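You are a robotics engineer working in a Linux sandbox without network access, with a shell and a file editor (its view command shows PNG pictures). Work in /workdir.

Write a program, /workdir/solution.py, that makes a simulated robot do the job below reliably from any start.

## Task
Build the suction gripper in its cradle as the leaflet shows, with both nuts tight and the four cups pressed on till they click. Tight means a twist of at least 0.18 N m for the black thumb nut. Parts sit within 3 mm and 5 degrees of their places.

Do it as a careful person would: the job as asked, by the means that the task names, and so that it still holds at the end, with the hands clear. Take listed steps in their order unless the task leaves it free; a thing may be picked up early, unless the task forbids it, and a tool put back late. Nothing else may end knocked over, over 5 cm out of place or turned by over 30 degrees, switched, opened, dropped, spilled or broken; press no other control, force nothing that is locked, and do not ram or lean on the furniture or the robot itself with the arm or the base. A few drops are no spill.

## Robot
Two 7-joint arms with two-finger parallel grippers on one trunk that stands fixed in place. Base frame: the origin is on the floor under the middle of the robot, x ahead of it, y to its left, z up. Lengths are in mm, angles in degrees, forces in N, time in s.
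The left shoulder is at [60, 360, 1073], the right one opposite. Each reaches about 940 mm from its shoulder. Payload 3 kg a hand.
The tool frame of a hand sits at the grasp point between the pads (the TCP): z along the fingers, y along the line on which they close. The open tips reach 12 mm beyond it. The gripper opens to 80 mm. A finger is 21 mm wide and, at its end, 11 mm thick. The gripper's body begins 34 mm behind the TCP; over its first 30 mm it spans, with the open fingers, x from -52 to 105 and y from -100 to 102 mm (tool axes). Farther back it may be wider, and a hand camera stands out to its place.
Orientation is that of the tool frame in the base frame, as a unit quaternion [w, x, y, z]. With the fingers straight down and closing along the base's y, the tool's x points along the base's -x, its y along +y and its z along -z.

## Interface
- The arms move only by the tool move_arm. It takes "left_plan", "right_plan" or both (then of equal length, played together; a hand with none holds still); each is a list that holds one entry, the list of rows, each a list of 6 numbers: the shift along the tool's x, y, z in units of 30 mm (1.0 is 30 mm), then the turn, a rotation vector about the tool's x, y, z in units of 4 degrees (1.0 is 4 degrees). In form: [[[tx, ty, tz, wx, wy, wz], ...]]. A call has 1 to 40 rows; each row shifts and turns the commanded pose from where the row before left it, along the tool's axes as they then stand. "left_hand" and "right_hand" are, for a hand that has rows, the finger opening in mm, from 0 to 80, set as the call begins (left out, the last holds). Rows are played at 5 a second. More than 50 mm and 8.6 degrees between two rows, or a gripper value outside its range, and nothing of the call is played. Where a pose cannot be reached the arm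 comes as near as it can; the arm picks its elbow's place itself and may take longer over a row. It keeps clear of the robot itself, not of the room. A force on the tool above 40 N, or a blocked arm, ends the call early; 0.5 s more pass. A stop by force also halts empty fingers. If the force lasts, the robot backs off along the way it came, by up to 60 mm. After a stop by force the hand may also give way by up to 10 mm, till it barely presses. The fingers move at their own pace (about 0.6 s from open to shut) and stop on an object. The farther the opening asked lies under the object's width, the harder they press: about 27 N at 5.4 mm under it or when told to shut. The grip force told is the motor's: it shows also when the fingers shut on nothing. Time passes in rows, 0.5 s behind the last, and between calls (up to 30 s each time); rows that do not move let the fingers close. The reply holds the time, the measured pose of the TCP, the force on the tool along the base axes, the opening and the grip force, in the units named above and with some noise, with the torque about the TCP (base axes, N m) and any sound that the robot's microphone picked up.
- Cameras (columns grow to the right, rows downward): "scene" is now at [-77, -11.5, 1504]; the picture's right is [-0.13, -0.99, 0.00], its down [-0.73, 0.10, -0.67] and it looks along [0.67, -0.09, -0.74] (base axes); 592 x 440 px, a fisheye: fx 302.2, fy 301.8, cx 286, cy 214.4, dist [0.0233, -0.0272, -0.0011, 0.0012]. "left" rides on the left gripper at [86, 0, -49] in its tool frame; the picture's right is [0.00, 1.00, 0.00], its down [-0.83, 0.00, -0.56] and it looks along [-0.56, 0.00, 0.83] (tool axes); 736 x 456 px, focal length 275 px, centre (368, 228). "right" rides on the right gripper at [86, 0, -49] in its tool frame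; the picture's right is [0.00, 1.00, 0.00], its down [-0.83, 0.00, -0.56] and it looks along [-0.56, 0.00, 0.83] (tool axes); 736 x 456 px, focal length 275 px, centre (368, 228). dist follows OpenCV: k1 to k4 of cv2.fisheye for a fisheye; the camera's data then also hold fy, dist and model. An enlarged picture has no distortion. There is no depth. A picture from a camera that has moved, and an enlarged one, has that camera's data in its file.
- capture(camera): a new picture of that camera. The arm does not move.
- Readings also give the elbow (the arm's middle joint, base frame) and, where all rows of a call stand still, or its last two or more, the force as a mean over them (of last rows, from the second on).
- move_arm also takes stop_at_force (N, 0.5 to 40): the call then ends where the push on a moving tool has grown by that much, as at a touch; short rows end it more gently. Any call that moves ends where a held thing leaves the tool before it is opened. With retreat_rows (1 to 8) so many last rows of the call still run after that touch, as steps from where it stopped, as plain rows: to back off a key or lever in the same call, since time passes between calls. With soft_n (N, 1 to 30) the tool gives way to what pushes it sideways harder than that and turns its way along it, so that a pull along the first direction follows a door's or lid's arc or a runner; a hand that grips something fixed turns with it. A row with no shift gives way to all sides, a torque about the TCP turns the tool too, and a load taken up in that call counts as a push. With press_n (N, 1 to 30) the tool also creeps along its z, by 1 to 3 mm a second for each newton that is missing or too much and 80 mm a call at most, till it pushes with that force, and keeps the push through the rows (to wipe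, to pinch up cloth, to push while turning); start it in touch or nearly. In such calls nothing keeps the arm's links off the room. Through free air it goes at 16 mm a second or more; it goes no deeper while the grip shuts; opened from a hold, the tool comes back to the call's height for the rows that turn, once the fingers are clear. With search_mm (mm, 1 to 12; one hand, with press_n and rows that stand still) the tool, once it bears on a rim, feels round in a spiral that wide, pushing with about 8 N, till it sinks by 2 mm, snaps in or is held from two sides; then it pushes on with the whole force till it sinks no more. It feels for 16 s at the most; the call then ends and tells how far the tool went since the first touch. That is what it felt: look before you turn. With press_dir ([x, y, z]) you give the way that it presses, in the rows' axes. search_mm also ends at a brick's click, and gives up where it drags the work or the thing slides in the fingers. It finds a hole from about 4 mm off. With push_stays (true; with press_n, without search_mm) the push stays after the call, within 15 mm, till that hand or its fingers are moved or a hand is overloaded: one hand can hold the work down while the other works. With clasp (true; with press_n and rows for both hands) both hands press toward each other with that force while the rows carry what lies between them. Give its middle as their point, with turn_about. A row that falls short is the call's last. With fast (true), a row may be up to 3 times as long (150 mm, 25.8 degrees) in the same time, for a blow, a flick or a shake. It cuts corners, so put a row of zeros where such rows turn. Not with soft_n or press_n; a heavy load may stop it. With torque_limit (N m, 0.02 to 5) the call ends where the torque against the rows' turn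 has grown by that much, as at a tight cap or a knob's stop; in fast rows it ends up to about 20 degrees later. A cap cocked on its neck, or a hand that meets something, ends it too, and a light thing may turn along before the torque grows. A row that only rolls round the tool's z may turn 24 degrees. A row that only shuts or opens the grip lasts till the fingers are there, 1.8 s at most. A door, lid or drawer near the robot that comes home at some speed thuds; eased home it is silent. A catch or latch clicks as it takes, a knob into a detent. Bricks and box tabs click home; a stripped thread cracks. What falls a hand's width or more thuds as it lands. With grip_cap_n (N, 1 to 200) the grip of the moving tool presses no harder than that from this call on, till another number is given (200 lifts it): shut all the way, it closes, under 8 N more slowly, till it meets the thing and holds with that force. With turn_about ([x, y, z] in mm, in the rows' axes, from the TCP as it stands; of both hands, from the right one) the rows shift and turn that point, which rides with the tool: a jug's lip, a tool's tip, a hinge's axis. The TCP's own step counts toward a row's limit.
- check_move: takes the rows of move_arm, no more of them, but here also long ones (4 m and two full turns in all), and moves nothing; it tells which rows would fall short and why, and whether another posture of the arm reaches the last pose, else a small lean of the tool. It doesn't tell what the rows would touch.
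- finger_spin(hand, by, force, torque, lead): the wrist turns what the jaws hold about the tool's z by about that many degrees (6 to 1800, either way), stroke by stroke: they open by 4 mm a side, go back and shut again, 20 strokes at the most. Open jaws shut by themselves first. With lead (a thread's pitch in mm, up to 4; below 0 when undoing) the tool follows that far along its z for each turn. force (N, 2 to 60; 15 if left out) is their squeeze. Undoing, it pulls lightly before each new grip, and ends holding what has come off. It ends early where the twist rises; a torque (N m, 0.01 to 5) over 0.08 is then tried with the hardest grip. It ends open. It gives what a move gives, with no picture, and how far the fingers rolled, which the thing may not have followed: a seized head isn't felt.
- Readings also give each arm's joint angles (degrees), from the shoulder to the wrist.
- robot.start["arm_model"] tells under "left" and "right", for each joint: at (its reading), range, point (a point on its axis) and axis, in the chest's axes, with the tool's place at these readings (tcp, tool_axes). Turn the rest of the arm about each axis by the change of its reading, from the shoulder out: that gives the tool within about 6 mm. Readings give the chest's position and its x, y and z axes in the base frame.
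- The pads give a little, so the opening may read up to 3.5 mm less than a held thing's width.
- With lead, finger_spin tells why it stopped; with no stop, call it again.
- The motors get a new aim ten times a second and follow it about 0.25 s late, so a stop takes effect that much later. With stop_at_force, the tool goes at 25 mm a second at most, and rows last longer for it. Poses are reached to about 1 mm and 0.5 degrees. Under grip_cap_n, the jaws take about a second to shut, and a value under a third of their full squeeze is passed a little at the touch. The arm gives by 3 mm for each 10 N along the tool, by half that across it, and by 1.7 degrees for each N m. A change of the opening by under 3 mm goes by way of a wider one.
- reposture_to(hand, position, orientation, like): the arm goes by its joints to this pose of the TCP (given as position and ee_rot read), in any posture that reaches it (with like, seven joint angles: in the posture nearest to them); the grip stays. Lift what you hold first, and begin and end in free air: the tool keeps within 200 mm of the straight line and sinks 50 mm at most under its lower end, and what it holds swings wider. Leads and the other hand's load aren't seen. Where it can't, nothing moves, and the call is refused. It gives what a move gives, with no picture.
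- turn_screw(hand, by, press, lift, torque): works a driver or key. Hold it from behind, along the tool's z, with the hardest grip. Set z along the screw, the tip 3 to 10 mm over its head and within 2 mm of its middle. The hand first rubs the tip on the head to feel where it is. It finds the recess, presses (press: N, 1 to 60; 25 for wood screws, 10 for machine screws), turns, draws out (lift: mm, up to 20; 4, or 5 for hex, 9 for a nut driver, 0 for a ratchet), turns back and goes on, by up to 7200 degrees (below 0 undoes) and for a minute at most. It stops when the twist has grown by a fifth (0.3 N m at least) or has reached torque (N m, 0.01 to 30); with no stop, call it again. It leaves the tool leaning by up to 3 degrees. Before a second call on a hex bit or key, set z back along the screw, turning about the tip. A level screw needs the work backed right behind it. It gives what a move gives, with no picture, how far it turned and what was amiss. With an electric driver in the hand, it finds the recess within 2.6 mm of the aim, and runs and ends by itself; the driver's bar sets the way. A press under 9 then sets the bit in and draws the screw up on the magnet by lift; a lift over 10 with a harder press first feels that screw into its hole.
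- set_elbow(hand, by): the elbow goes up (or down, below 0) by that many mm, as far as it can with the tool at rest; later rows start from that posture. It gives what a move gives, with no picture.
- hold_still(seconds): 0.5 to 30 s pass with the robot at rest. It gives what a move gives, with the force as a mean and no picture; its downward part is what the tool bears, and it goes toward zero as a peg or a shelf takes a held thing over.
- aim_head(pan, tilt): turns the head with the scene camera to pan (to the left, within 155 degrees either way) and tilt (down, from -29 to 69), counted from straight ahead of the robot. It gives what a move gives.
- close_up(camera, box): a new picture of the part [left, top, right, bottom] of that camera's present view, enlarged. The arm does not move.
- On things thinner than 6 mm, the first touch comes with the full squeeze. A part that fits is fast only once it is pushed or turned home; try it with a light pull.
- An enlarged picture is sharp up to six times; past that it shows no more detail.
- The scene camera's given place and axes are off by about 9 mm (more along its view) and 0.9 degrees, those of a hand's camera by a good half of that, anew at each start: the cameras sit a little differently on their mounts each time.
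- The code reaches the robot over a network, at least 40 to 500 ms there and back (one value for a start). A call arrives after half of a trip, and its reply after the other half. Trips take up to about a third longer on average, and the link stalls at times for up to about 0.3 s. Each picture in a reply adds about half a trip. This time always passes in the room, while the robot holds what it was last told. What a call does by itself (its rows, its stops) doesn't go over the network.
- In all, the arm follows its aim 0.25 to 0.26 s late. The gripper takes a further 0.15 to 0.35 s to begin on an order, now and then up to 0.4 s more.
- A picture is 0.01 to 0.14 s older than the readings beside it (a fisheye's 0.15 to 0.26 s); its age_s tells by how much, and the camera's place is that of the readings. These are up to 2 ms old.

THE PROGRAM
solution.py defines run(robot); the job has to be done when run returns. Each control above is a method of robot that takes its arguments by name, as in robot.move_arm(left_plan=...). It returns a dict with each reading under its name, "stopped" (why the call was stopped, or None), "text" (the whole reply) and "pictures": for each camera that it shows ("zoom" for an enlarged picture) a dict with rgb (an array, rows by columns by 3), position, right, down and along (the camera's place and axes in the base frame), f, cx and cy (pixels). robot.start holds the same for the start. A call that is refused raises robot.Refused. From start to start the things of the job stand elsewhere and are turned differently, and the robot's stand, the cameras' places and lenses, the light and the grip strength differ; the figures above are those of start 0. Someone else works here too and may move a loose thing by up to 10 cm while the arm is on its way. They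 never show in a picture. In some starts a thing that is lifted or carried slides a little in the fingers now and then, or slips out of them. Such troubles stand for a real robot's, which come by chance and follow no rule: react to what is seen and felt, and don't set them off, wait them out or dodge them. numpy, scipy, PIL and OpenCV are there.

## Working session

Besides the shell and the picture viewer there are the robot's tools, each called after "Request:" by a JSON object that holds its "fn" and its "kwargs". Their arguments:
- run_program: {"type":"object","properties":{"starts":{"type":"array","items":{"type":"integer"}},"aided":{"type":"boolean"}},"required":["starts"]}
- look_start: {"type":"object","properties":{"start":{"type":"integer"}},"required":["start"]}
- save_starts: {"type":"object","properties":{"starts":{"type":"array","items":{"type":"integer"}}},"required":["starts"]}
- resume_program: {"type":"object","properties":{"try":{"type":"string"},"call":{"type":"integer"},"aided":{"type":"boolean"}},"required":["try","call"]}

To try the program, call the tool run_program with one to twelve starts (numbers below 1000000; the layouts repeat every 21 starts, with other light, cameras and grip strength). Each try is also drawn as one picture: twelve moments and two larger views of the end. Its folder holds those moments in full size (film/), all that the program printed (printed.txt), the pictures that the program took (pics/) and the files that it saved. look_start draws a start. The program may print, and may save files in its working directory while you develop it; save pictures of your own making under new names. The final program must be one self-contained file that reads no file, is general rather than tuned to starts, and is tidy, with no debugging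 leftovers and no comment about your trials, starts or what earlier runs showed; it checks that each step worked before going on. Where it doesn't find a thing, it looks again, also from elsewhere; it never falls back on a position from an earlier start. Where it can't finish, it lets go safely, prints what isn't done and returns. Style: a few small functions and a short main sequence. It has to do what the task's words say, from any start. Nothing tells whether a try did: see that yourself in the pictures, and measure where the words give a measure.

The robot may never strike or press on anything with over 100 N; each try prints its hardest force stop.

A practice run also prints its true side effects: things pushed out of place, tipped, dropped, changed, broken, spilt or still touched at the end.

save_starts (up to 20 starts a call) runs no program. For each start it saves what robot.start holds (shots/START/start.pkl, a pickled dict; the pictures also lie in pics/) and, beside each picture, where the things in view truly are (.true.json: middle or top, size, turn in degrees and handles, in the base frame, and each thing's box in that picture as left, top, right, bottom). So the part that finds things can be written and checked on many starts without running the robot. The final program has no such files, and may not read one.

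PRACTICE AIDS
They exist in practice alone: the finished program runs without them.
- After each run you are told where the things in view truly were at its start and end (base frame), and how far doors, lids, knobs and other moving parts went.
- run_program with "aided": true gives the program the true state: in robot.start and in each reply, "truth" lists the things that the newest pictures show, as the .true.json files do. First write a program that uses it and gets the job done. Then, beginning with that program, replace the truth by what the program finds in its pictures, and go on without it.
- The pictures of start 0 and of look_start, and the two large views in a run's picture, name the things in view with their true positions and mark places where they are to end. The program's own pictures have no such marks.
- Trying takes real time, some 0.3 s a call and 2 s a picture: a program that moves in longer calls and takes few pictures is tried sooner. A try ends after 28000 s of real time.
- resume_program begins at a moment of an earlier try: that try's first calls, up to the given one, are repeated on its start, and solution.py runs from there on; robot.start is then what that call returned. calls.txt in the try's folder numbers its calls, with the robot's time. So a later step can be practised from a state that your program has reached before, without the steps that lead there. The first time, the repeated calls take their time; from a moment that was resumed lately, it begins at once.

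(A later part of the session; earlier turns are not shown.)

```bash
cd /workdir && cat dev/src/10_base.py dev/src/15_parts.py dev/src/20_view.py
```

```text
"""Build the suction gripper in its cradle: bars, thumb nuts, sleeves, cups.

The hand cameras are calibrated on the cradle's screws. Parts are found by colour and
measured by fitting their outlines. Each one is taken with a grip that keeps the hand
clear of everything else, measured again in the fingers and felt onto its pin. A part
that lies over, or that no hand can bring to its place in one go, is first stood on bare wood.
"""
from collections import namedtuple
from itertools import islice, product

import cv2
import numpy as np
from scipy.linalg import block_diag
from scipy.ndimage import distance_transform_edt, maximum_filter
from scipy.optimize import least_squares
from scipy.spatial.transform import Rotation

TABLE = 740.0                       # height of the bench top
UP = np.array([0.0, 0.0, 1.0])
DOWN = np.diag([-1.0, 1.0, -1.0])   # fingers straight down, camera toward the robot


class Failed(Exception):
    """A step did not work, and may be tried again."""


class GaveUp(Exception):
    """The job can't be finished."""


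# ---------------------------------------------------------------- geometry

def rotation(vector):
    return Rotation.from_rotvec(vector, degrees=True).as_matrix()


def turn(axis, degrees):
    return rotation(np.multiply.outer(degrees, np.eye(3)["xyz".index(axis)]))


def unit(v):
    return v / np.maximum(np.linalg.norm(v, axis=-1, keepdims=True), 1e-9)


def swing(a, b):
    """The rotation vector of the shortest turn from the direction a to b."""
    axis = np.cross(a, b)
    return unit(axis) * np.degrees(np.arctan2(np.linalg.norm(axis), a @ b))


def bearing(v):
    return np.degrees(np.arctan2(v[..., 1], v[..., 0]))


def tilt(direction):
    return np.degrees(np.arccos(np.clip(direction[..., 2], -1, 1)))


def ramp(value, low, high):
    return np.clip((value - low) / (high - low), 0, 1)


def grid(*axes):
    return np.stack(np.meshgrid(*axes, indexing="ij"), -1).astype(float)


def slab(*ranges):
    """Points, at most 7 mm apart, that fill a box."""
    return grid(*(np.linspace(a, b, int(np.ceil((b - a) / 7)) + 1) for a, b in ranges)).reshape(-1, 3)


def column(x, y, radius, low, high):
    """The corners of an upright post."""
    a = np.linspace(0, 2 * np.pi, 12, endpoint=False)
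    return np.vstack([np.c_[x + radius * np.cos(a), y + radius * np.sin(a), z + 0 * a] for z in (low, high)])


def line(a, b, spacing):
    """Points along a line, and the stretch that each stands for."""
    count = int(np.linalg.norm(b - a) / spacing) + 1
    return a + np.outer((np.arange(count) + 0.5) / count, b - a), np.tile((b - a) / count, (count, 1))


class Pose(namedtuple("Pose", "p R")):
    """A place and axes, or a row of them; a @ b chains two poses."""

    def __matmul__(self, other):
        return Pose(self.p + (self.R @ other.p[..., None])[..., 0], self.R @ other.R)

    def inverse(self):
        return Pose(-self.R.T @ self.p, self.R.T)

    def apply(self, points):
        return np.asarray(points, float) @ self.R.T + self.p

    def spread(self, points):
        """The points, as they lie at each of a row of poses."""
        return points @ self.R.swapaxes(1, 2) + self.p[:, None]

    def pick(self, index):
        return Pose(self.p[index], self.R[index])

    def raised(self, by):
        return Pose(self.p + np.multiply.outer(by, UP), self.R)

    def way_to(self, other):
        """The shift and the rotation vector that lead to another pose, in base axes."""
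        turned = Rotation.from_matrix(other.R @ self.R.swapaxes(-1, -2)).as_rotvec(degrees=True)
        return np.concatenate([other.p - self.p, turned], -1)

    def moved(self, way):
        return Pose(self.p + way[:3], rotation(way[3:]) @ self.R)


def pose(x, y, z, yaw=0.0):
    return Pose(np.array([x, y, z], float), turn("z", yaw))


# ---------------------------------------------------------------- the parts

class Lathe:
    """A solid of revolution about z, from its outer and inner (radius, height) profiles."""

    def __init__(self, outer, inner, holes=(), x=0.0):
        self.outer, self.inner, self.centre = np.array(outer, float), np.array(inner, float), np.array([x, 0, 0])
        self.rings = [*outer, *holes]

    def contains(self, points):
        r, z = np.hypot(points[..., 0] - self.centre[0], points[..., 1]), points[..., 2]
        outer = np.interp(z, self.outer[:, 1], self.outer[:, 0], left=0, right=0)
        return (r < outer - 0.25) & (r > np.interp(z, self.inner[:, 1], self.inner[:, 0]) + 0.1)

    def edges(self, eye):
        """Points on the rings and on the outline of the walls, with the stretch that each stands for."""
        eye = eye - self.centre
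        for r, z in self.rings:
            a = np.linspace(0, 2 * np.pi, int(16 + 2 * r), endpoint=False)
            yield (np.c_[r * np.cos(a), r * np.sin(a), z + 0 * a] + self.centre,
                   np.c_[-np.sin(a), np.cos(a), 0 * a] * max(r * a[1], 1.5))
        for (r0, z0), (r1, z1) in zip(self.outer, self.outer[1:]):
            c = (r0 + (r1 - r0) / (z1 - z0) * (eye[2] - z0)) / (np.hypot(eye[0], eye[1]) + 1e-9)
            for a in np.arctan2(eye[1], eye[0]) + np.arccos(c) * np.array([-1, 1]) if abs(c) < 1 else ():
                ends = np.array([[r * np.cos(a), r * np.sin(a), z] for r, z in ((r0, z0), (r1, z1))])
                yield line(*(ends + self.centre), 1.5)


class Block:
    """A box that stands on the origin."""

    def __init__(self, *size):
        self.half = np.array(size) / 2

    def contains(self, points):
        return (np.abs(points - self.half * UP) < self.half - 0.2).all(-1)

    def edges(self, eye):
        corners = (grid(*[(-1, 1)] * 3).reshape(-1, 3) + UP) * self.half
        for i, k in product(range(8), (1, 2, 4)):
            if not i & k:
                yield line(corners[i], corners[i + k], 4)


class Shape:
    """A thing made of solids, with its origin in the middle of its underside."""

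    def __init__(self, pieces):
        self.pieces = pieces
        self.hulls = [np.vstack([points for points, _ in piece.edges(1e4 * UP)]) for piece in pieces]
        self.points = np.vstack(self.hulls)
        self.height = self.points[:, 2].max()
        self.middle = self.height / 2 * UP
        self.radius = np.linalg.norm(self.points - self.middle, axis=1).max()

    def crosses(self, points, rays, steps):
        """Whether the ray from each point passes through the thing, in its own axes."""
        sight = points[:, None] + rays[:, None] * steps[:, None]
        return np.any([piece.contains(sight).any(1) for piece in self.pieces], 0)

    def outline(self, where, view, pieces=None):
        """The edge points that the camera sees, the directions across them and their lengths."""
        eye = where.inverse().apply(view.camera.p)
        points, stretches = map(np.vstack, zip(*(e for piece in self.pieces[:pieces] for e in piece.edges(eye))))
        rays = unit(eye - points)
        across = np.cross(rays, stretches)
        length = np.linalg.norm(across, axis=1)
        seen = ~self.crosses(points, rays, np.geomspace(0.6, 40, 30)) & (length > 0.3)
        return where.apply(points[seen]), unit(across[seen]) @ where.R.T, length[seen]


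def stud(height):
    return Lathe([(3, 0), (3, height - 1), (2, height)], [(-1, 0)])


def stem(low, high, x=0.0):
    return Lathe([(4, low), (4, high - 2), (2.6, high)], [(-1, 0)], x=x)


# Where the pads take a part, how wide it is there, and how far they may lean when it goes onto its pin.
Grip = namedtuple("Grip", "pose width lean")


class Kind(Shape):
    """A kind of part.

    colour: a measure of red, green and blue, relative to the bench's, and the range in which it tells the part
    rests: the tilts at which it can lie; symmetry: the turn about its axis after which it is the same
    seats: its places in the cradle; pin: what stands above such a place
    """

    def __init__(self, name, pieces, colour, rests, symmetry, grips, seats, pin):
        super().__init__(pieces)
        self.name, self.colour, self.rests, self.seats, self.pin = name, colour, rests, seats, Shape([pin])
        self.grips, self.width = grips, grips[0].width
        self.spins = Pose(np.zeros(3), turn("z", np.arange(0, 360, symmetry)))

    def likeness(self, colours, wood):
        """How much these colours are the part's: 0 and 1 are the ends of the telling range."""
        measure, low, high = self.colour
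        return (measure(*np.moveaxis((colours + 3) / wood, -1, 0)) - low) / (high - low)

    def resting(self, R, x, y, floor):
        """The part turned by R, with its middle over x, y and its lowest point on the floor."""
        place = (np.array([x, y, 0]) - R @ self.middle) * (1, 1, 0)
        return Pose(place, R).raised(floor - (R[..., 2, :] @ self.points.T).min(-1))


class Part:
    """A part of some kind, where it was seen and how well."""
    SURE, MEASURED = 0.5, 1.0

    def __init__(self, kind, where, score=SURE):
        self.kind, self.pose, self.score = kind, where, score
        self.middle, self.points, self.tilt = where.apply(kind.middle), where.apply(kind.points), tilt(where.R[:, 2])

    def covers(self, other):
        return np.linalg.norm((self.points - other.middle)[:, :2], axis=1).min() < 0.4 * other.kind.width + 3


# The cradle with the beam, from its middle on the bench.
PLATE = np.array([84.0, 115.0, 8.0])
SCREWS = np.array([(x, y, 8.9) for x in (-74.5, 74.5) for y in (-104.5, 104.5)] + [(0, -13, 44.6), (0, 13, 44.6)])
STUDS = [(0, -78), (0, 78)]
STEMS = [(x, y) for x in (-60, 60) for _, y in STUDS]
FIXTURES = ([slab((-15, 15), (-97, 97), (33, 49)), column(0, 0, 38, 8, 16), column(0, 0, 22, 8, 35)]
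            + [column(x, y, 9, 8, 44) for x, y in STEMS] + [column(x, y, 4, 44, 64) for x, y in STUDS]
            + [slab((-24, 24), (y - 7, y + 7), (8, 42)) for y in (-47, 47)])
# The plates on which a part may stand: the cradle's, and the two with pegs that are screwed on beside it.
PLATES = [grid((x - a, x + a), (y - b, y + b), [PLATE[2]]).reshape(-1, 3)
          for x, y, a, b in ((0, 0, *PLATE[:2]), (80, 260, 50, 50), (70, -280, 60, 60))]
PEGS = [column(x + i * a, y + j * a, 3.5, 8, 17)
        for x, y, a in ((80, 260, 30), (70, -280, 38)) for i, j in product((-1, 1), repeat=2)]

BAR = Kind("cup bar",
           pieces=[Block(150, 22, 12), Lathe([(4, 11.9), (4, 12)], [(5, 0)]), stem(12, 40, -60), stem(12, 40, 60)],
           colour=(lambda r, g, b: np.log(b / r), 0.8, 1.15), rests=(0, 90, 104), symmetry=180,
           grips=[Grip(pose(0, 0, 15), 22, 10)] + [Grip(pose(60, 0, 30, yaw), 8, -1) for yaw in (-90, 90)],
           seats=[(*xy, 44) for xy in STUDS], pin=stud(19))
NUT = Kind("thumb nut",
           pieces=[Lathe([(7.5, 0), (7.5, 6.7), (13.5, 6.8), (13.1, 17)], [(3.3, 0)], [(3.3, 0), (3.3, 17)])],
           colour=(lambda r, g, b: -np.log(np.maximum(r, b * 0.7)), 0.55, 1.3), rests=(0, 45, 90, 180), symmetry=15,
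           grips=[Grip(pose(0, 0, 17), 27, 0), Grip(Pose(2 * UP, DOWN), 27, -1)],
           seats=[(*xy, 56) for xy in STUDS], pin=stud(7))
SLEEVE = Kind("sleeve",
              pieces=[Lathe([(8, 0), (8, 18)], [(4.5, 0)], [(4.5, 0), (4.5, 18)])],
              colour=(lambda r, g, b: 0.45 - np.abs(np.log(b / r) - 0.45) + np.log(np.minimum(r / 0.8, 1)), 0.05, 0.25),
              rests=(0, 90), symmetry=15,
              grips=[Grip(pose(0, 0, 15), 16, 20), Grip(Pose(9 * UP, turn("x", 90)), 18, -1)],
              seats=[(*xy, 56) for xy in STEMS], pin=stem(0, 28))
CUP = Kind("cup",
           pieces=[Lathe([(9, 0), (9, 12.5), (13.5, 17), (10, 21.2), (19, 30.5), (19, 31.5)],
                         [(4, 0), (4, 10), (2.5, 22), (17, 31.5)], [(4, 0), (2.5, 22)])],
           colour=(lambda r, g, b: np.log(r / g), 0.35, 0.65), rests=(0, 70, 180), symmetry=15,
           grips=[Grip(pose(0, 0, 27), 38, 20), Grip(Pose(9 * UP, DOWN), 27, -1)],
           seats=[(*xy, 74) for xy in STEMS], pin=stem(0, 10))
KINDS = (BAR, NUT, SLEEVE, CUP)     # in the leaflet's order

# ---------------------------------------------------------------- pictures

def camera_pose(picture):
    axes = np.array([picture["right"], picture["down"], picture["along"]]).T
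    return Pose(np.array(picture["position"]), Rotation.from_matrix(axes).as_matrix())


class View:
    """A picture, with its camera's pose corrected by the error of the mount."""

    def __init__(self, picture, given, mount):
        self.image = picture["rgb"].astype(np.float32)
        self.f, self.centre = picture["f"], np.array([picture["cx"], picture["cy"]]) - 0.5
        self.given = given
        self.remount(mount)

    def remount(self, mount):
        self.camera = self.given @ Pose(mount[:3], rotation(mount[3:]))

    def pixels(self, points):
        q = self.camera.inverse().apply(points)
        return q[..., :2] / np.maximum(q[..., 2:], 1.0) * self.f + self.centre

    def sample(self, points):
        """The colours at a 2-D array of points in the room; nan where the picture tells nothing."""
        uv = self.pixels(points).astype(np.float32)
        return cv2.remap(self.image, uv[..., 0], uv[..., 1], cv2.INTER_LINEAR, borderValue=(np.nan,) * 3)

    def blank(self, points):
        """Leave out the part of the picture that these points span."""
        hull = cv2.convexHull(np.rint(self.pixels(points)).astype(np.int32))
        cv2.fillConvexPoly(self.image, hull, (np.nan,) * 3)
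```

```bash
cd /workdir && cat dev/src/25_see.py dev/src/28_bench.py dev/src/30_hand.py
```

```text
def bench_colour(view):
    """The colour of the wood, as the median of the yellowish pixels."""
    r, g, b = view.image.transpose(2, 0, 1)
    return np.median(view.image[(g > 1.15 * b) & (r > 0.9 * g) & (r < 1.35 * g) & (g > 50)], axis=0)


def top_view(view, middle, half, cell, z):
    """The picture laid onto a level plane: the plane's points and their colours."""
    steps = np.arange(-half, half + cell / 2, cell)
    points = grid(middle[0] + steps, middle[1] + steps, [z])[:, :, 0]
    return points, view.sample(points)


def find_cradle(view, wood):
    """The cradle's rough pose, as a dark rectangle of its size amid wood; or None."""
    points, colours = top_view(view, (750, 0), 450, 4, TABLE + PLATE[2])
    dark = np.nan_to_num(ramp((colours / wood)[..., 0], 0.7, 0.45) - 0.5).astype(np.float32)
    spots = grid(*[np.arange(-170, 171, 4)] * 2, [0])[:, :, 0]
    best = (0.5, None)
    for yaw in range(-90, 90, 3):
        local = np.abs(spots @ turn("z", yaw))
        outside = (local - PLATE)[..., :2].max(-1)
        inner, outer = (outside < 0) & (local[..., 0] > 45), (outside > 0) & (outside < 25)
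        match = cv2.filter2D(dark, -1, inner / inner.sum() - outer / outer.sum(), borderType=cv2.BORDER_CONSTANT)
        if match.max() > best[0]:
            best = (match.max(), pose(*points.reshape(-1, 3)[match.argmax()][:2], TABLE, yaw))
    return best[1]


def screw_match(view, near, within):
    """Points around a place, and how much each looks like the dark socket of a screw."""
    points, colours = top_view(view, near, within + 3.2, 0.2, near[2])
    radius = np.linalg.norm(grid(*[np.arange(-16, 17) * 0.2] * 2), axis=-1)
    grey = np.nan_to_num(colours.mean(-1))
    match = cv2.matchTemplate(grey, ramp(radius, 1.4, 2).astype(np.float32), cv2.TM_CCOEFF_NORMED,
                              mask=(radius < 3.3).astype(np.float32))
    contrast = cv2.blur(grey, (25, 25)) - cv2.blur(grey, (9, 9))
    return points[16:-16, 16:-16], np.where(np.abs(match) <= 1, match, 0) * (contrast[16:-16, 16:-16] > 8)


def find_screws(view, cradle, within):
    """The number and pixel of each of the cradle's screws that the view shows."""
    maps = [screw_match(view, screw, within) for screw in cradle.apply(SCREWS)]
    votes = sum(maximum_filter(ramp(match, 0.6, 0.9), 41) for _, match in maps)
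    i, j = np.unravel_index(cv2.blur(votes, (21, 21)).argmax(), votes.shape)
    window = np.s_[max(i - 30, 0):i + 31, max(j - 30, 0):j + 31]
    for number, (points, match) in enumerate(maps):
        if match[window].max() > 0.8:
            weight = np.maximum(match[window] - match[window].max() + 0.05, 0)
            yield number, view.pixels(np.tensordot(weight, points[window], 2) / weight.sum())


def calibrate(views, rough):
    """The error of the camera's mount and the cradle's pose, from the screws in several views; None if too few show."""
    def unpack(x):
        for view in views:
            view.remount(x[:6])
        return rough @ pose(*x[6:])

    def errors(x):
        screws = unpack(x).apply(SCREWS)
        return np.concatenate([view.pixels(screws[i]) - pixel for view, i, pixel in seen] + [x / 30])

    x = np.zeros(10)
    for within in (45, 4):
        cradle = unpack(x)
        seen = [(view, *screw) for view in views for screw in find_screws(view, cradle, within)]
        for scale in (10, 2, 0.5):
            x = least_squares(errors, x, loss="cauchy", f_scale=scale).x
    if (np.abs(errors(x)[:-10]).reshape(-1, 2).max(1) < 1.2).sum() < 3 * len(views):
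        return np.zeros(6), None
    return x[:6], unpack(x)


def edge_offsets(view, points, across, reach):
    """How far the nearest clear edge lies from each point, and how clear it is (0 to 1)."""
    pixel = np.linalg.norm(points[0] - view.camera.p) / view.f
    step = max(reach / 12, pixel / 2)
    width = int(np.ceil(max(0.2, pixel) / step))
    count = int(np.ceil(reach / step)) + 1
    offsets = np.arange(-count - width, count + width + 1) * step
    along = np.cross(across, unit(points - view.camera.p))
    lines = points[:, None] + across[:, None] * offsets[:, None]
    shade = np.log(np.mean([view.sample(lines + along[:, None] * s) for s in (-0.35, 0, 0.35)], 0) + 20)
    contrast = np.nan_to_num(np.linalg.norm(shade[:, 2 * width:] - shade[:, :-2 * width], axis=-1))
    before, peak, after = contrast[:, :-2], contrast[:, 1:-1], contrast[:, 2:]
    offsets = offsets[width + 1:-width - 1] + step * np.clip((after - before) / (4 * peak - 2 * (before + after) + 1e-6), -0.5, 0.5)
    clear = np.tanh(peak / 0.2) * (peak >= before) * (peak > after)
    pick = np.arange(len(points)), (clear * np.exp(-(offsets / reach) ** 2)).argmax(1)
    return offsets[pick], clear[pick]


def fit(kind, where, views, play, reaches=(3, 2, 1.2, 0.8, 0.6, 0.6)):
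    """Move the part's outline onto the edges in the views; returns how well it fits, and the pose.

    play is how far the part may be from where it is thought: a 6 x 6 matrix whose
    columns are its shifts (mm) and turns about its middle (degrees), in base axes.
    """
    stiffness, moved = np.linalg.inv(play), np.zeros(6)
    for reach in reaches:
        middle, lines = where.apply(kind.middle), []
        for view in views:
            points, across, length = kind.outline(where, view)
            lines.append(np.c_[across, np.radians(np.cross(points - middle, across)), length,
                               np.c_[edge_offsets(view, points, across, reach)]])
        lines = np.vstack(lines)
        slope, (length, offset, clear), step = lines[:, :6], lines[:, 6:].T, np.zeros(6)
        for _ in range(4):
            weight = clear * np.sqrt(length / 2) / (1 + ((offset - slope @ step) / (0.3 * reach)) ** 2) / reach
            step = np.linalg.lstsq(np.vstack([slope * weight[:, None], stiffness]),
                                   np.r_[offset * weight, -stiffness @ moved], rcond=None)[0]
        moved += step
        R = rotation(step[3:]) @ where.R
        where = Pose(middle + step[:3] - R @ kind.middle, R)
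    return np.average(clear * np.exp(-((offset - slope @ step) / 0.5) ** 2), weights=length), where


def best_fit(kind, guesses, views, play):
    """The best fit from any of the guesses, where those that lie far from the first count a little less."""
    def merit(found):
        return found[0] - 0.015 * np.linalg.norm(np.linalg.solve(play, guesses[0].way_to(found[1])))

    rough = sorted((fit(kind, guess, views, play, (1.2,)) for guess in guesses), key=merit)
    return max((fit(kind, where, views, play, (1.2, 0.8, 0.6, 0.6)) for _, where in rough[-4:]), key=merit)


def search(kind, guesses, view, within):
    """Slide each guess across the picture; the three whose outlines meet the most edges."""
    middle = guesses[0].apply(kind.middle)
    ray = unit(middle - view.camera.p)
    axes = (rotation(swing(view.camera.R[:, 2], ray)) @ view.camera.R)[:, :2]
    cell, half = 0.5, int(2 * (kind.radius + within + 12))
    patch = view.sample(middle + grid(*[np.arange(-half, half + 1) * cell] * 2) @ axes.T)
    shade = cv2.GaussianBlur(np.log(patch + 20), (7, 7), 1.2)
    slopes = np.nan_to_num(np.stack(np.gradient(shade, axis=(0, 1)), -1))
    slope = np.take_along_axis(slopes, (slopes ** 2).sum(-1).argmax(-1)[..., None, None], 2)[:, :, 0]
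    slope = slope[..., 0] + 1j * slope[..., 1]
    field = np.exp(2j * np.angle(slope)) * np.tanh(np.abs(slope) / 0.04)
    shifts = grid(*[np.arange(-2 * within, 2 * within + 1, 2)] * 2).reshape(-1, 2).astype(int)
    ranked = []
    for guess in guesses:
        points, across, length = kind.outline(guess, view)
        rays = points - view.camera.p
        spots = (rays * ((middle - view.camera.p) @ ray / (rays @ ray))[:, None]) @ axes / cell + half
        spots = np.clip(np.rint(spots).astype(int) + shifts[:, None], 0, 2 * half)
        match = (field[spots[..., 0], spots[..., 1]] * np.exp(-2j * np.angle(across @ axes @ [1, 1j]))).real @ length / length.sum()
        shift = axes @ shifts[match.argmax()] * cell
        ranked.append((match.max(), Pose(guess.p + shift - ray * shift[2] / ray[2], guess.R)))
    return [guess for _, guess in sorted(ranked, key=lambda r: -r[0])[:3]]


def stands_out(kind, where, view, wood):
    """The share of the silhouette along which the inside has more of the part's colour than the outside."""
    points, across, length = kind.outline(where, view, pieces=1)
    sides = points + across * np.array([1.3, -1.3])[:, None, None]
    rays = unit(view.camera.p - points) @ where.R
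    inside = np.array([kind.crosses(where.inverse().apply(side), rays, np.arange(-30, 30.0)) for side in sides])
    like = kind.likeness(view.sample(sides), wood)
    sign = inside[0] * 1 - inside[1]
    better = ramp(np.nan_to_num((like[0] - like[1]) * sign), 0, 0.2) * (np.where(inside[0], *like) > -0.5)
    return np.average(better, weights=length * np.abs(sign) + 1e-6)


def candidates(kind, view, wood, middle, half):
    """Places where the picture has a patch of the kind's colour, each with the headings worth trying."""
    level = TABLE + min(kind.hulls[0][:, 2].mean() + 2, 16)
    points, colours = top_view(view, middle, half + kind.radius + 20, 2, level)
    like = np.nan_to_num(ramp(kind.likeness(colours, wood), 0, 1)).astype(np.float32)
    if kind is BAR:
        count, labels = cv2.connectedComponents(cv2.dilate((like > 0.5).astype(np.uint8), np.ones((5, 5))))
        for label in range(1, count):
            blob = points[(labels == label) & (like > 0.5)]
            if len(blob) > 300:
                (x, y), (a, b), angle = cv2.minAreaRect(blob[:, :2].astype(np.float32))
                yield (x, y), [angle + 90 * (a < b) + flip for flip in (0, 180)]
        return
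    size = kind.width / 7
    blobs = cv2.GaussianBlur(like, None, size) - cv2.GaussianBlur(like, None, 2 * size)
    peaks = (blobs == maximum_filter(blobs, int(3 * size))) & (blobs > 0.06)
    peaks &= (np.abs(points - middle)[..., :2] <= half + 10).all(-1)
    for point in points[peaks][np.argsort(-blobs[peaks])[:10]]:
        yield point[:2], range(0, 360, 20)


RESTING = np.diag([10, 10, 4, 3, 3, 10.0])


def identify(kind, view, wood, x, y, headings):
    """The upright part that best explains the picture at a place and, unless that fits well, the best fallen one."""
    for rests in (kind.rests[:1], kind.rests[1:]):
        guesses = [kind.resting(turn("z", heading) @ turn("x", rest), x, y, TABLE + 2)
                   for rest in rests for heading in (headings if rest % 180 else headings[:1])]
        score, where = max((fit(kind, guess, [view], RESTING) for guess in search(kind, guesses, view, 12)),
                           key=lambda found: found[0])
        if kind is not BAR:
            score *= stands_out(kind, where, view, wood)
        yield Part(kind, where, score * (0.85 if rests[0] else 1))
        if score > 0.6:
            return


def find_parts(kind, view, wood, middle, half):
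    """The loose parts of that kind that the view shows around a point."""
    return [part for place, headings in candidates(kind, view, wood, middle, half)
            for part in identify(kind, view, wood, *place, headings) if part.score > 0.25]


def distinct(parts):
    """The best of those findings that claim the same place; a bar or a cup is not mistaken for another kind."""
    kept = []
    for part in sorted(parts, key=lambda part: -part.score - (part.kind in (BAR, CUP))):
        if not any(part.covers(other) or other.covers(part) for other in kept):
            kept.append(part)
    return kept


# ---------------------------------------------------------------- the bench

class Bench:
    """What is known of the bench: the cradle, the bare wood, the parts, and where a hand has met something."""
    CELL = 2
    SPOTS = grid(np.arange(300, 1200, CELL), np.arange(-800, 800, CELL), [TABLE])[:, :, 0]

    def __init__(self):
        self.cradle, self.loose, self.mounted, self.bumps = None, [], [], []
        self.bare = np.zeros(self.SPOTS.shape[:2], bool)

    def cells(self, points):
        index = np.rint((points - self.SPOTS[0, 0])[..., :2] / self.CELL).astype(int)
        return tuple(np.moveaxis(np.clip(index, 0, np.subtract(self.bare.shape, 1)), -1, 0))

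    def note_wood(self, view):
        colours = cv2.blur(np.nan_to_num(view.sample(self.SPOTS)), (2, 2))
        r, g, b = np.moveaxis(colours / bench_colour(view) + 0.01, -1, 0)
        self.bare |= (np.abs(np.log(b / r)) < 0.15) & (np.abs(np.log(r / g)) < 0.07) & (r > 0.5)

    def forget(self, part):
        self.loose = [other for other in self.loose if other is not part]

    def missing(self, kind):
        """Whether a part of that kind is neither mounted nor known to lie somewhere."""
        return sum(part.kind is kind and part.score >= Part.SURE for part in self.loose + self.mounted) < len(kind.seats)

    def hulls(self, parts):
        return ([self.cradle.apply(hull) for hull in FIXTURES]
                + [part.pose.apply(hull) for part in parts for hull in part.kind.hulls])

    def hide(self, view):
        """Leave what has been built out of a picture."""
        for hull in self.hulls(self.mounted):
            view.blank(hull)

    def within(self, point):
        """Whether a point is in the part of the bench where things are laid out."""
        x, y, _ = self.cradle.inverse().apply(point)
        return -195 < x < 255 and abs(y) < 640

    def ground(self, but=None, ahead=()):
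        """The height of all that stands on the bench; behind the parts, what isn't wood counts as a steep slope.

        ahead: the kinds that count as mounted already, with some margin.
        """
        heights = np.zeros(self.bare.shape, np.float32)
        if self.cradle is not None:
            behind = self.cradle.inverse().apply(self.SPOTS)[..., 0] > 245
            heights += np.minimum(2 * self.CELL * distance_transform_edt(behind & ~self.bare), 280)
            coming = [Part(kind, self.cradle @ pose(*seat) @ pose(x, y, 2))
                      for kind in ahead for seat in kind.seats for x, y in product((-3, 3), repeat=2)]
            hulls = self.hulls(part for part in self.loose + self.mounted + coming if part is not but)
            for hull in sorted([*map(self.cradle.apply, PLATES + PEGS), *hulls], key=lambda hull: hull[:, 2].max()):
                corners = cv2.convexHull(np.column_stack(self.cells(hull)[::-1]).astype(np.int32))
                cv2.fillConvexPoly(heights, corners, float(hull[:, 2].max() - TABLE))
        return Ground(self, heights + TABLE)


class Ground:
    """Heights on the bench, with all things widened by a small and by a generous margin."""

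    def __init__(self, bench, heights):
        self.bench = bench
        self.maps = [cv2.dilate(heights, cv2.getStructuringElement(cv2.MORPH_ELLIPSE, (n, n))) for n in (3, 11)]
        self.room = bench.CELL * distance_transform_edt(bench.bare & (heights <= TABLE))

    def clearance(self, points):
        """How far each set of points stays above everything, for both margins."""
        cells = self.bench.cells(points)
        return [(points[..., 2] - heights[cells]).min(-1) for heights in self.maps]


# ---------------------------------------------------------------- the arms

PAD = np.array([10.5, 0, 12])       # half of a pad, in the tool's axes
FINGER = np.vstack([slab((-10.5, 10.5), (0, 11), (-12, 12)), slab((-10.5, 10.5), (5, 25), (-34, -27))])
PALM = np.vstack([slab(x, (-y, y), (z, z)) for x, y, z in (       # the underside of the body and the camera
    ((-25, 25), 103, -34), ((-34, -30), 103, -38), ((-44, -39), 85, -46), ((-53, -39), 17, -41),
    ((29, 33), 103, -45), ((39, 44), 85, -53), ((70, 100), 17, -48), ((108, 116), 17, -66))])
GAP, TIGHT_GAP = 18, 9              # how much wider than a part the fingers open
STILL = [0.0] * 6


def fingers(opening):
    return [(FINGER + (0, opening / 2, 0)) * (1, side, 1) for side in (-1, 1)]


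class Hand:
    """One arm with its gripper and camera."""
    STRETCH = 715.0                 # shoulder to wrist, nearly straight

    def __init__(self, robot, bench, name):
        self.robot, self.bench, self.name = robot, bench, name
        self.side = 1 if name == "left" else -1
        self.shoulder = np.array(robot.start["chest position"]) + robot.start["arm_model"][name]["point"][0]
        self.reply = robot.start
        self.aim = self.pose
        self.camera = self.pose.inverse() @ camera_pose(robot.start["pictures"][name])
        self.mount, self.cradle, self.wood = np.zeros(6), None, None
        self.load, self.parked, self.clicked, self.lost = None, False, False, False

    def reading(self, what):
        return self.reply[f"{self.name}_{what}"]

    @property
    def pose(self):
        w, x, y, z = self.reading("ee_rot")
        return Pose(np.array(self.reading("position")), Rotation.from_quat([x, y, z, w]).as_matrix())

    def roll(self, p, R):
        """The tool's turn about the vertical, from the middle of the wrist's range."""
        yaw = np.degrees(np.arctan2(-R[..., 1, 0] - R[..., 0, 1], R[..., 1, 1] - R[..., 0, 0]))
        return (yaw - bearing(p - self.shoulder) + 45 * self.side + 180) % 360 - 180

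    def slack(self, p, R):
        """How far the arm is from being stretched out at these tool poses."""
        z = R[..., 2]
        arm = p - 207 * z - self.shoulder
        along = (arm * z).sum(-1)
        across = np.linalg.norm(arm - along[..., None] * z, axis=-1)
        return self.STRETCH - np.hypot(along, across - 88)

    def effort(self, tools, opening, ground, touch=0):
        """How awkward each of a row of tool poses is; inf where the arm can't take it or the hand has no room.

        touch is how far the fingertips may be kept from their goal by something under them.
        """
        z, out = tools.R[..., 2], unit((tools.p - self.shoulder) * (1, 1, 0))
        outward, sideways = (np.degrees(np.arcsin(np.clip((z * way).sum(-1), -1, 1))) for way in (out, np.cross(UP, out)))
        slack, roll, lean = self.slack(*tools), np.abs(self.roll(*tools)), tilt(-z)
        able = (slack > 0) & (lean < 46) & (roll + np.abs(sideways) < 155) & (outward < np.maximum(5, 55 - 0.18 * slack))
        effort = np.where(able, lean + roll / 20 + 10 * ramp(slack, 25, 0) + 40 * ramp(slack, 6, 0), np.inf)
        near, wide = ground.clearance(tools.pick(able).spread(np.vstack([np.vstack(fingers(opening)) - touch * UP, PALM])))
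        effort[able] += np.where(near > 1, 12 * (wide < 1), np.inf)
        for bump in self.bench.bumps:
            effort += 60 * ramp(np.linalg.norm(bump.way_to(tools) * (3, 3, 3, 2, 2, 1), axis=-1), 70, 20)
        return effort

    def between(self, start, goal, step):
        """The poses on the way to a goal, which keep the wrist within its range."""
        ends = [np.r_[q.p, swing(-UP, q.R[:, 2]), self.roll(*q) + bearing(q.p - self.shoulder) - 45 * self.side]
                for q in (start, goal)]
        change = ends[1] - ends[0]
        way = np.linspace(*ends, int(max(np.linalg.norm(change[:3]) / step, np.linalg.norm(change[3:]) / 7)) + 2)
        return Pose(way[:, :3], rotation(way[:, 3:6]) @ turn("z", way[:, 6]) @ DOWN)

    def ask(self, control, **arguments):
        try:
            return control(**arguments)
        except self.robot.Refused as refusal:
            raise Failed(f"the robot refused: {refusal}") from None

    def call(self, control, goal=None, **arguments):
        """Use a control of the robot; returns why it was stopped, or None.

        The joints stick a little, so only half of a small miss is taken as the error of the commanded pose.
        """
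        self.reply, self.parked = self.ask(control, **arguments), False
        self.aim = self.pose
        if goal and not self.reply["stopped"] and np.linalg.norm(goal.way_to(self.pose)) < 6:
            self.aim = goal.moved(goal.way_to(self.pose) / 2)
        self.clicked |= "snap" in self.reply["text"]
        if self.load and (abs(self.reading("opening") - self.load.width) > 5 or "left the tool" in self.reply["text"]):
            kind, self.load, self.lost = self.load.kind, None, True
            raise Failed(f"the {kind.name} has left the fingers")
        return self.reply["stopped"]

    def play(self, rows, opening=None, **options):
        if opening is not None:
            options[f"{self.name}_hand"] = float(opening)
        for first in range(0, len(rows), 40):
            if self.call(self.robot.move_arm, **{f"{self.name}_plan": [rows[first:first + 40]]}, **options):
                break
        return self.reply["stopped"]

    def rows(self, path, step):
        rows = []
        for start, goal in zip([self.aim, *path], path):
            way = self.between(start, goal, step)
            for i in range(len(way.p) - 1):
                row = way.pick(i).inverse() @ way.pick(i + 1)
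                rows.append([*(row.p / 30).tolist(), *(Rotation.from_matrix(row.R).as_rotvec(degrees=True) / 4).tolist()])
            rows.append(STILL)
        return rows + [STILL]

    def move(self, *path, step=35, **options):
        stopped = self.play(self.rows(path, step), goal=path[-1], **options)
        if stopped:
            raise Failed(f"the {self.name} arm was {stopped}")

    def feel(self, goal, step, force):
        """Move until the goal or a touch; returns whether something was touched."""
        return bool(self.play(self.rows([goal], step), goal=goal, stop_at_force=force))

    def travel(self, goal, **options):
        """Go up, across and down to the goal, high enough for the hand and its load to clear everything."""
        ends = [q.raised(TABLE - q.p[2]) for q in (self.pose, goal)]
        load = [self.load.held.apply(self.load.kind.points)] if self.load else []
        points = self.between(*ends, 8).spread(np.vstack([*fingers(self.reading("opening")), *fingers(80), PALM, *load]))
        height = 15 + max(-self.bench.ground().clearance(points)[1].min(), TABLE + 45 - points[..., 2].min())
        rise, fall = (end.raised(height) for end in ends)
        self.move(*[rise] * int(rise.p[2] > self.pose.p[2]), *[fall] * int(fall.p[2] > goal.p[2]), goal, **options)

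    def park(self):
        if not self.parked:
            self.travel(Pose(np.array([400, 420 * self.side, TABLE + 300]), DOWN))
        self.parked = True

    def picture(self, target, span):
        """An enlarged picture that shows at least span mm around the target."""
        x, y, depth = (self.pose @ self.camera).inverse().apply(target)
        half = np.clip(275 * span / depth / 2, 38, 228) * np.array([736 / 456, 1])
        middle = np.clip(np.array([x, y]) * 275 / depth + (368, 228), half, (736, 456) - half)
        box = [int(round(v)) for v in (*(middle - half), *(middle + half))]
        picture = self.ask(self.robot.close_up, camera=self.name, box=box)["pictures"]["zoom"]
        axes = camera_pose(picture).R
        view = View(picture, Pose(self.pose.p + axes @ self.camera.R.T @ self.camera.p, axes), self.mount)
        for finger in () if self.load else fingers(self.reading("opening") - 3) + fingers(self.reading("opening") + 3):
            view.blank(self.pose.apply(finger * (1.15, 1, 1) + UP))
        return view

    def viewpoint(self, target, distance, around, lean):
        """A tool pose that aims the camera at the target, leaning out as far as the reach demands."""
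        out = bearing(target - self.shoulder)
        for extra in range(0, 41, 4):
            R = turn("z", out) @ turn("y", -extra) @ turn("z", -around * self.side) @ turn("y", lean) @ DOWN
            eye, along = R @ self.camera.p, R @ self.camera.R[:, 2]
            p = target - eye - along * max(distance, (target[2] - eye[2] - TABLE - 135) / along[2])
            if self.slack(p, R) > 15:
                break
        return Pose(p, R)

    def look(self, target, span, distance, around=0, lean=0):
        self.travel(self.viewpoint(target, distance, around, lean), opening=80)
        return self.picture(target, span)
```

```bash
cd /workdir && cat dev/src/40_plan.py dev/src/50_look.py
```

```text
# ---------------------------------------------------------------- planning

# A way to take a part: the tool's pose, the part's pose in the tool, and whether it can go onto its pin so.
Hold = namedtuple("Hold", "effort kind tool held width opening direct")
# What to do with a part: it goes to a seat, or else to a bare spot.
Plan = namedtuple("Plan", "effort hand part hold seat spot")


def easiest(options):
    return min((option for option in options if option and option.effort < np.inf),
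               key=lambda option: option.effort, default=None)


def holds(hand, part, ground, touch=0):
    """The easiest way to take the part, for each grip and each lean of the fingers against its axis.

    Leaning fingers may also stop short and take it with their tips, which reaches farther.
    """
    kind, floor = part.kind, max(part.points[:, 2].min(), TABLE)
    for grip, lean, short in product(kind.grips, range(-120, 121, 10), (0, 8)):
        if short and (part.tilt > 15 or abs(lean) < 30):
            continue
        R = turn("y", lean) @ DOWN
        grasp = grip.pose @ Pose(np.array([short * np.sign(lean), 0, np.abs(R[2]) @ PAD - PAD[2]]), R)
        tools = part.pose @ kind.spins @ grasp
        rise = np.maximum(floor + 2.9 - tools.spread(np.vstack(fingers(grip.width + GAP)))[..., 2].min(1), 0)
        inside = -rise[:, None] * tools.R[:, 2] * (1, 0, 1)
        tools = tools.raised(rise)
        for gap in (GAP, TIGHT_GAP):
            effort = hand.effort(tools, grip.width + gap, ground, touch) + 3 * short + 2 * (GAP - gap)
            effort[(np.abs(inside) > 0.85 * PAD + 1e-6).any(1)] = np.inf
            best = effort.argmin()
            if effort[best] < np.inf:
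                yield Hold(effort[best], kind, tools.pick(best), Pose(inside[best], np.eye(3)) @ grasp.inverse(),
                           grip.width, grip.width + gap, abs(lean) <= grip.lean and part.tilt < 15)
                break


def onto_seat(hand, hold, seat, ground):
    """The effort of bringing a held part to its seat, and the part's pose there."""
    targets = seat @ hold.kind.spins
    effort = hand.effort(targets @ hold.held.inverse(), hold.width + GAP, ground, touch=6)
    return effort.min(), Pose(seat.p, targets.R[effort.argmin()])


def onto_spot(hand, hold, spot, ground):
    """The effort of setting a held part down on a spot, and its pose there.

    It is left upright, or leaning so little that it rights itself, or else on its side.
    """
    heading, lean = grid(np.arange(0, 360, 15), np.arange(-40, 41, 10)).reshape(-1, 2).T
    R = turn("z", heading) @ turn("y", lean) @ DOWN @ hold.held.R
    left = tilt(R[..., 2])
    wanted = (left < 23) | (np.abs(left - 90) < 23)
    if not wanted.any():
        return np.inf, None
    targets = hold.kind.resting(R[wanted], *spot)
    room = ground.room[ground.bench.cells(targets.spread(hold.kind.points[::5]))].min(1)
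    effort = hand.effort(targets @ hold.held.inverse(), hold.width + GAP, ground)
    effort += 3 * np.minimum(left[wanted], 90) + np.where(room > 15, 0, np.inf)
    return effort.min(), targets.pick(effort.argmin())


def direct_plan(hand, part, seats, ground):
    """The easiest way for this hand to take the part straight to one of the seats, or None."""
    def plan(hold, seat):
        where = hand.cradle @ pose(*seat)
        effort = hold.effort + onto_seat(hand, hold, where, ground)[0] + np.linalg.norm(where.p - part.middle) / 25
        return Plan(effort, hand, part, hold, seat, None)

    return easiest(plan(hold, seat) for hold in holds(hand, part, ground) if hold.direct for seat in seats)


def in_the_way(hands, part, but):
    """Whether the part stands so near the cradle that it could not be taken to a seat when its turn comes."""
    bench, kind = hands[0].bench, part.kind
    if kind is BAR or np.linalg.norm(part.middle - bench.cradle.p) > 220:
        return False
    ground = bench.ground(but, ahead=KINDS[:KINDS.index(kind) + 1])
    return not any(direct_plan(hand, part, kind.seats, ground) for hand in hands)


def bare_spots(near, ground):
    """Spots of bare wood, the near and roomy ones first."""
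    spots, room = Bench.SPOTS[::12, ::12].reshape(-1, 3), ground.room[::12, ::12].ravel()
    spots, room = spots[room > 34], room[room > 34]
    return spots[np.argsort(np.linalg.norm(spots - near, axis=1) - 6 * np.minimum(room, 60))]


def relay_plan(hand, hands, part, seats, ground):
    """An easy way for this hand to stand the part where some hand can take it to one of the seats, or None."""
    def plan(spot):
        there = Part(part.kind, pose(*spot, bearing(part.pose.R[:, 0])))
        takers = [other for other in hands if other.slack(there.middle, DOWN) > 10]
        if any(direct_plan(other, there, seats, ground) for other in takers) and not in_the_way(takers, there, part):
            return easiest(Plan(hold.effort + onto_spot(hand, hold, spot, ground)[0], hand, part, hold, None, spot)
                           for hold in ways)

    ways = list(holds(hand, part, ground))
    spots = [spot for spot in bare_spots(part.middle, ground) if ways and hand.slack(spot, DOWN) > -40]
    return easiest(islice(filter(None, map(plan, spots[:250])), 3))


def best_plan(hands, kind, seats):
    """What to do next so that a part of this kind gets to one of the seats, or None."""
    def tries(parts):
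        return [(hand, part, ground) for part in parts for ground in [bench.ground(but=part)] for hand in hands]

    bench = hands[0].bench
    near = tries(part for part in bench.loose if in_the_way(hands, part, part))
    due = tries(part for part in bench.loose if part.kind is kind)
    return (easiest(direct_plan(hand, part, seats, ground) for hand, part, ground in near if part.kind is kind)
            or easiest(relay_plan(hand, hands, part, part.kind.seats, ground) for hand, part, ground in near)
            or easiest(direct_plan(hand, part, seats, ground) for hand, part, ground in due)
            or easiest(relay_plan(hand, hands, part, seats, ground) for hand, part, ground in due))


# ---------------------------------------------------------------- looking

def get_bearings(hand):
    """Find the cradle and calibrate the hand's camera on it."""
    for x, y, offset in ((720, 60, 0), (760, -60, 25), (650, 200, -25)):
        view = hand.look(np.array([x, y * hand.side, TABLE]), 600, 380)
        hand.wood = bench_colour(view)
        rough = find_cradle(view, hand.wood)
        if rough:
            views = [hand.look(rough.p + 35 * UP, 230, distance, around + offset, lean)
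                     for distance, around, lean in ((250, -60, 0), (280, 20, -15), (250, 110, 10), (260, 180, 25))]
            hand.mount, hand.cradle = calibrate(views, rough)
        if hand.cradle:
            hand.bench.cradle = hand.cradle
            return
    raise Failed("the cradle was not found")


def scan(hand, target, around=0):
    """Look at a stretch of the bench and note the bare wood and the loose parts there."""
    bench = hand.bench
    view = hand.look(target * (1, 1, 0) + TABLE * UP, 290, 280, around)
    bench.note_wood(view)
    bench.hide(view)
    found = [part for kind in filter(bench.missing, KINDS) for part in find_parts(kind, view, hand.wood, target, 110)]
    bench.loose = distinct(bench.loose + [part for part in found if bench.within(part.middle)])


def survey(hand, around=0):
    """Scan the hand's half of the bench."""
    for row, x in enumerate((-120, 20, 160)):
        for y in (90, 280, 470)[::(-1) ** row]:
            scan(hand, hand.cradle.apply((x, y * hand.side, 0)), around)


def close_view(hand, kind, middle, around):
    return hand.look(middle, 2 * kind.radius + 40, 200, around)


def in_depth(part, view):
    """The poses, nearer and farther, in which the part would look much the same in that view."""
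    ray = part.middle - view.camera.p
    return [Pose(part.pose.p + ray * rise / ray[2], part.pose.R) for rise in (0, *np.arange(-10.5, 11, 1.4))]


def settled(kind, where):
    """A measured pose, made to rest on the bench or on a plate where it nearly does."""
    if kind is SLEEVE and where.R[2, 2] < 0:
        where = where @ Pose(2 * kind.middle, DOWN)
    R = turn("z", bearing(where.R[:, 0])) if tilt(where.R[:, 2]) < 4 else where.R
    low = where.apply(kind.points)[:, 2].min()
    floor = TABLE if low < TABLE + 4 else TABLE + PLATE[2] if low < TABLE + 12 else low
    return kind.resting(R, *where.apply(kind.middle)[:2], floor)


def locate(hand, part):
    """Measure a loose part from two sides; returns whether it is there, and else strikes it from the list."""
    bench, kind, views, found = hand.bench, part.kind, [], []
    bench.forget(part)
    for around in (0, 150, 75):
        views.append(close_view(hand, kind, part.middle, around))
        found += [in_depth(seen, views[-1]) for seen in find_parts(kind, views[-1], hand.wood, part.middle, 10)]
        if len(views) > 1 and found:
            break
    score, where = max((best_fit(kind, guesses, views, RESTING) for guesses in found), key=lambda f: f[0], default=(0, None))
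    log("locate", kind.name, score, len(found), where and where.apply(kind.middle), where and tilt(where.R[:, 2]), truth(part.middle))
    if score > 0.45:
        bench.loose = distinct(bench.loose + [Part(kind, settled(kind, where), Part.MEASURED)])
    return score > 0.45


def check_unmoved(hand, part):
    """From above the part, make sure that it still stands where it was measured."""
    view = hand.picture(part.middle, 2 * part.kind.radius + 20)
    score, where = fit(part.kind, part.pose, [view], np.eye(6))
    log("unmoved", score, where.apply(part.kind.middle) - part.middle, truth(part.middle))
    if score < 0.35 or np.linalg.norm(where.apply(part.kind.middle) - part.middle) > 3:
        hand.bench.forget(part)
        raise Failed(f"the {part.kind.name} has been moved")


def measure_load(hand):
    """See how the part lies between the pads, where it may have slid or swung."""
    kind, tool = hand.load.kind, hand.pose
    view = hand.picture((tool @ hand.load.held).apply(kind.middle), 2 * kind.radius + 25)
    guesses = [(tool @ Pose(np.zeros(3), turn("y", swung)) @ hand.load.held).raised(-drop)
               for drop in (0, *np.arange(-3, 12, 1.4)) for swung in (0, -4, 4, -8, 8, -13, 13)]
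    score, where = best_fit(kind, guesses, [view], block_diag(tool.R * (0.7, 0.5, 1.5), tool.R * (1, 2, 0.5)))
    log("load", score, hand.load.held.way_to(tool.inverse() @ where), where.apply(kind.middle), truth(tool.p))
    if score < 0.3:
        raise Failed(f"the {kind.name} lies badly in the fingers")
    hand.load = hand.load._replace(held=tool.inverse() @ where)


def on_pin(hand, kind, seat):
    """The part that sits at or above a seat, or None."""
    views = [close_view(hand, kind, seat.apply(kind.middle), around) for around in (150, 0)]
    guesses = [seat @ pose(x, y, z) for z in np.arange(0, kind.pin.height, 1.5)
               for x, y in ((0, 0), (-1.5, 0), (1.5, 0), (0, -1.5), (0, 1.5))]
    score, where = best_fit(kind, guesses, views, np.diag([2, 2, 2, 1, 1, 2.0]))
    log("on_pin", kind.name, score, hand.cradle.inverse().apply(where.p), tilt(where.R[:, 2]), bearing(where.R[:, 0]), truth(where.apply(kind.middle)))
    return Part(kind, where, score) if score > 0.45 else None


def measure_seat(hand, kind, seat):
    """A seat's pose, from its pin: the beam has some play in the cradle, and so has a bar between its ribs."""
    seat, tip = hand.cradle @ pose(*seat), kind.pin.height * UP
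    views = [close_view(hand, kind.pin, seat.apply(kind.pin.middle), around) for around in (0, 130)]
    guesses = [seat @ pose(x, y, 0) for x, y in product((0, -1.5, 1.5, -3, 3), repeat=2)]
    score, where = best_fit(kind.pin, guesses, views, np.diag([2, 2, 0.5, 0.1, 0.1, 0.1]))
    log("seat", score, seat.inverse().apply(where.apply(tip)) - tip)
    return Pose(np.r_[where.apply(tip)[:2], seat.p[2]], seat.R) if score > 0.4 else seat
```

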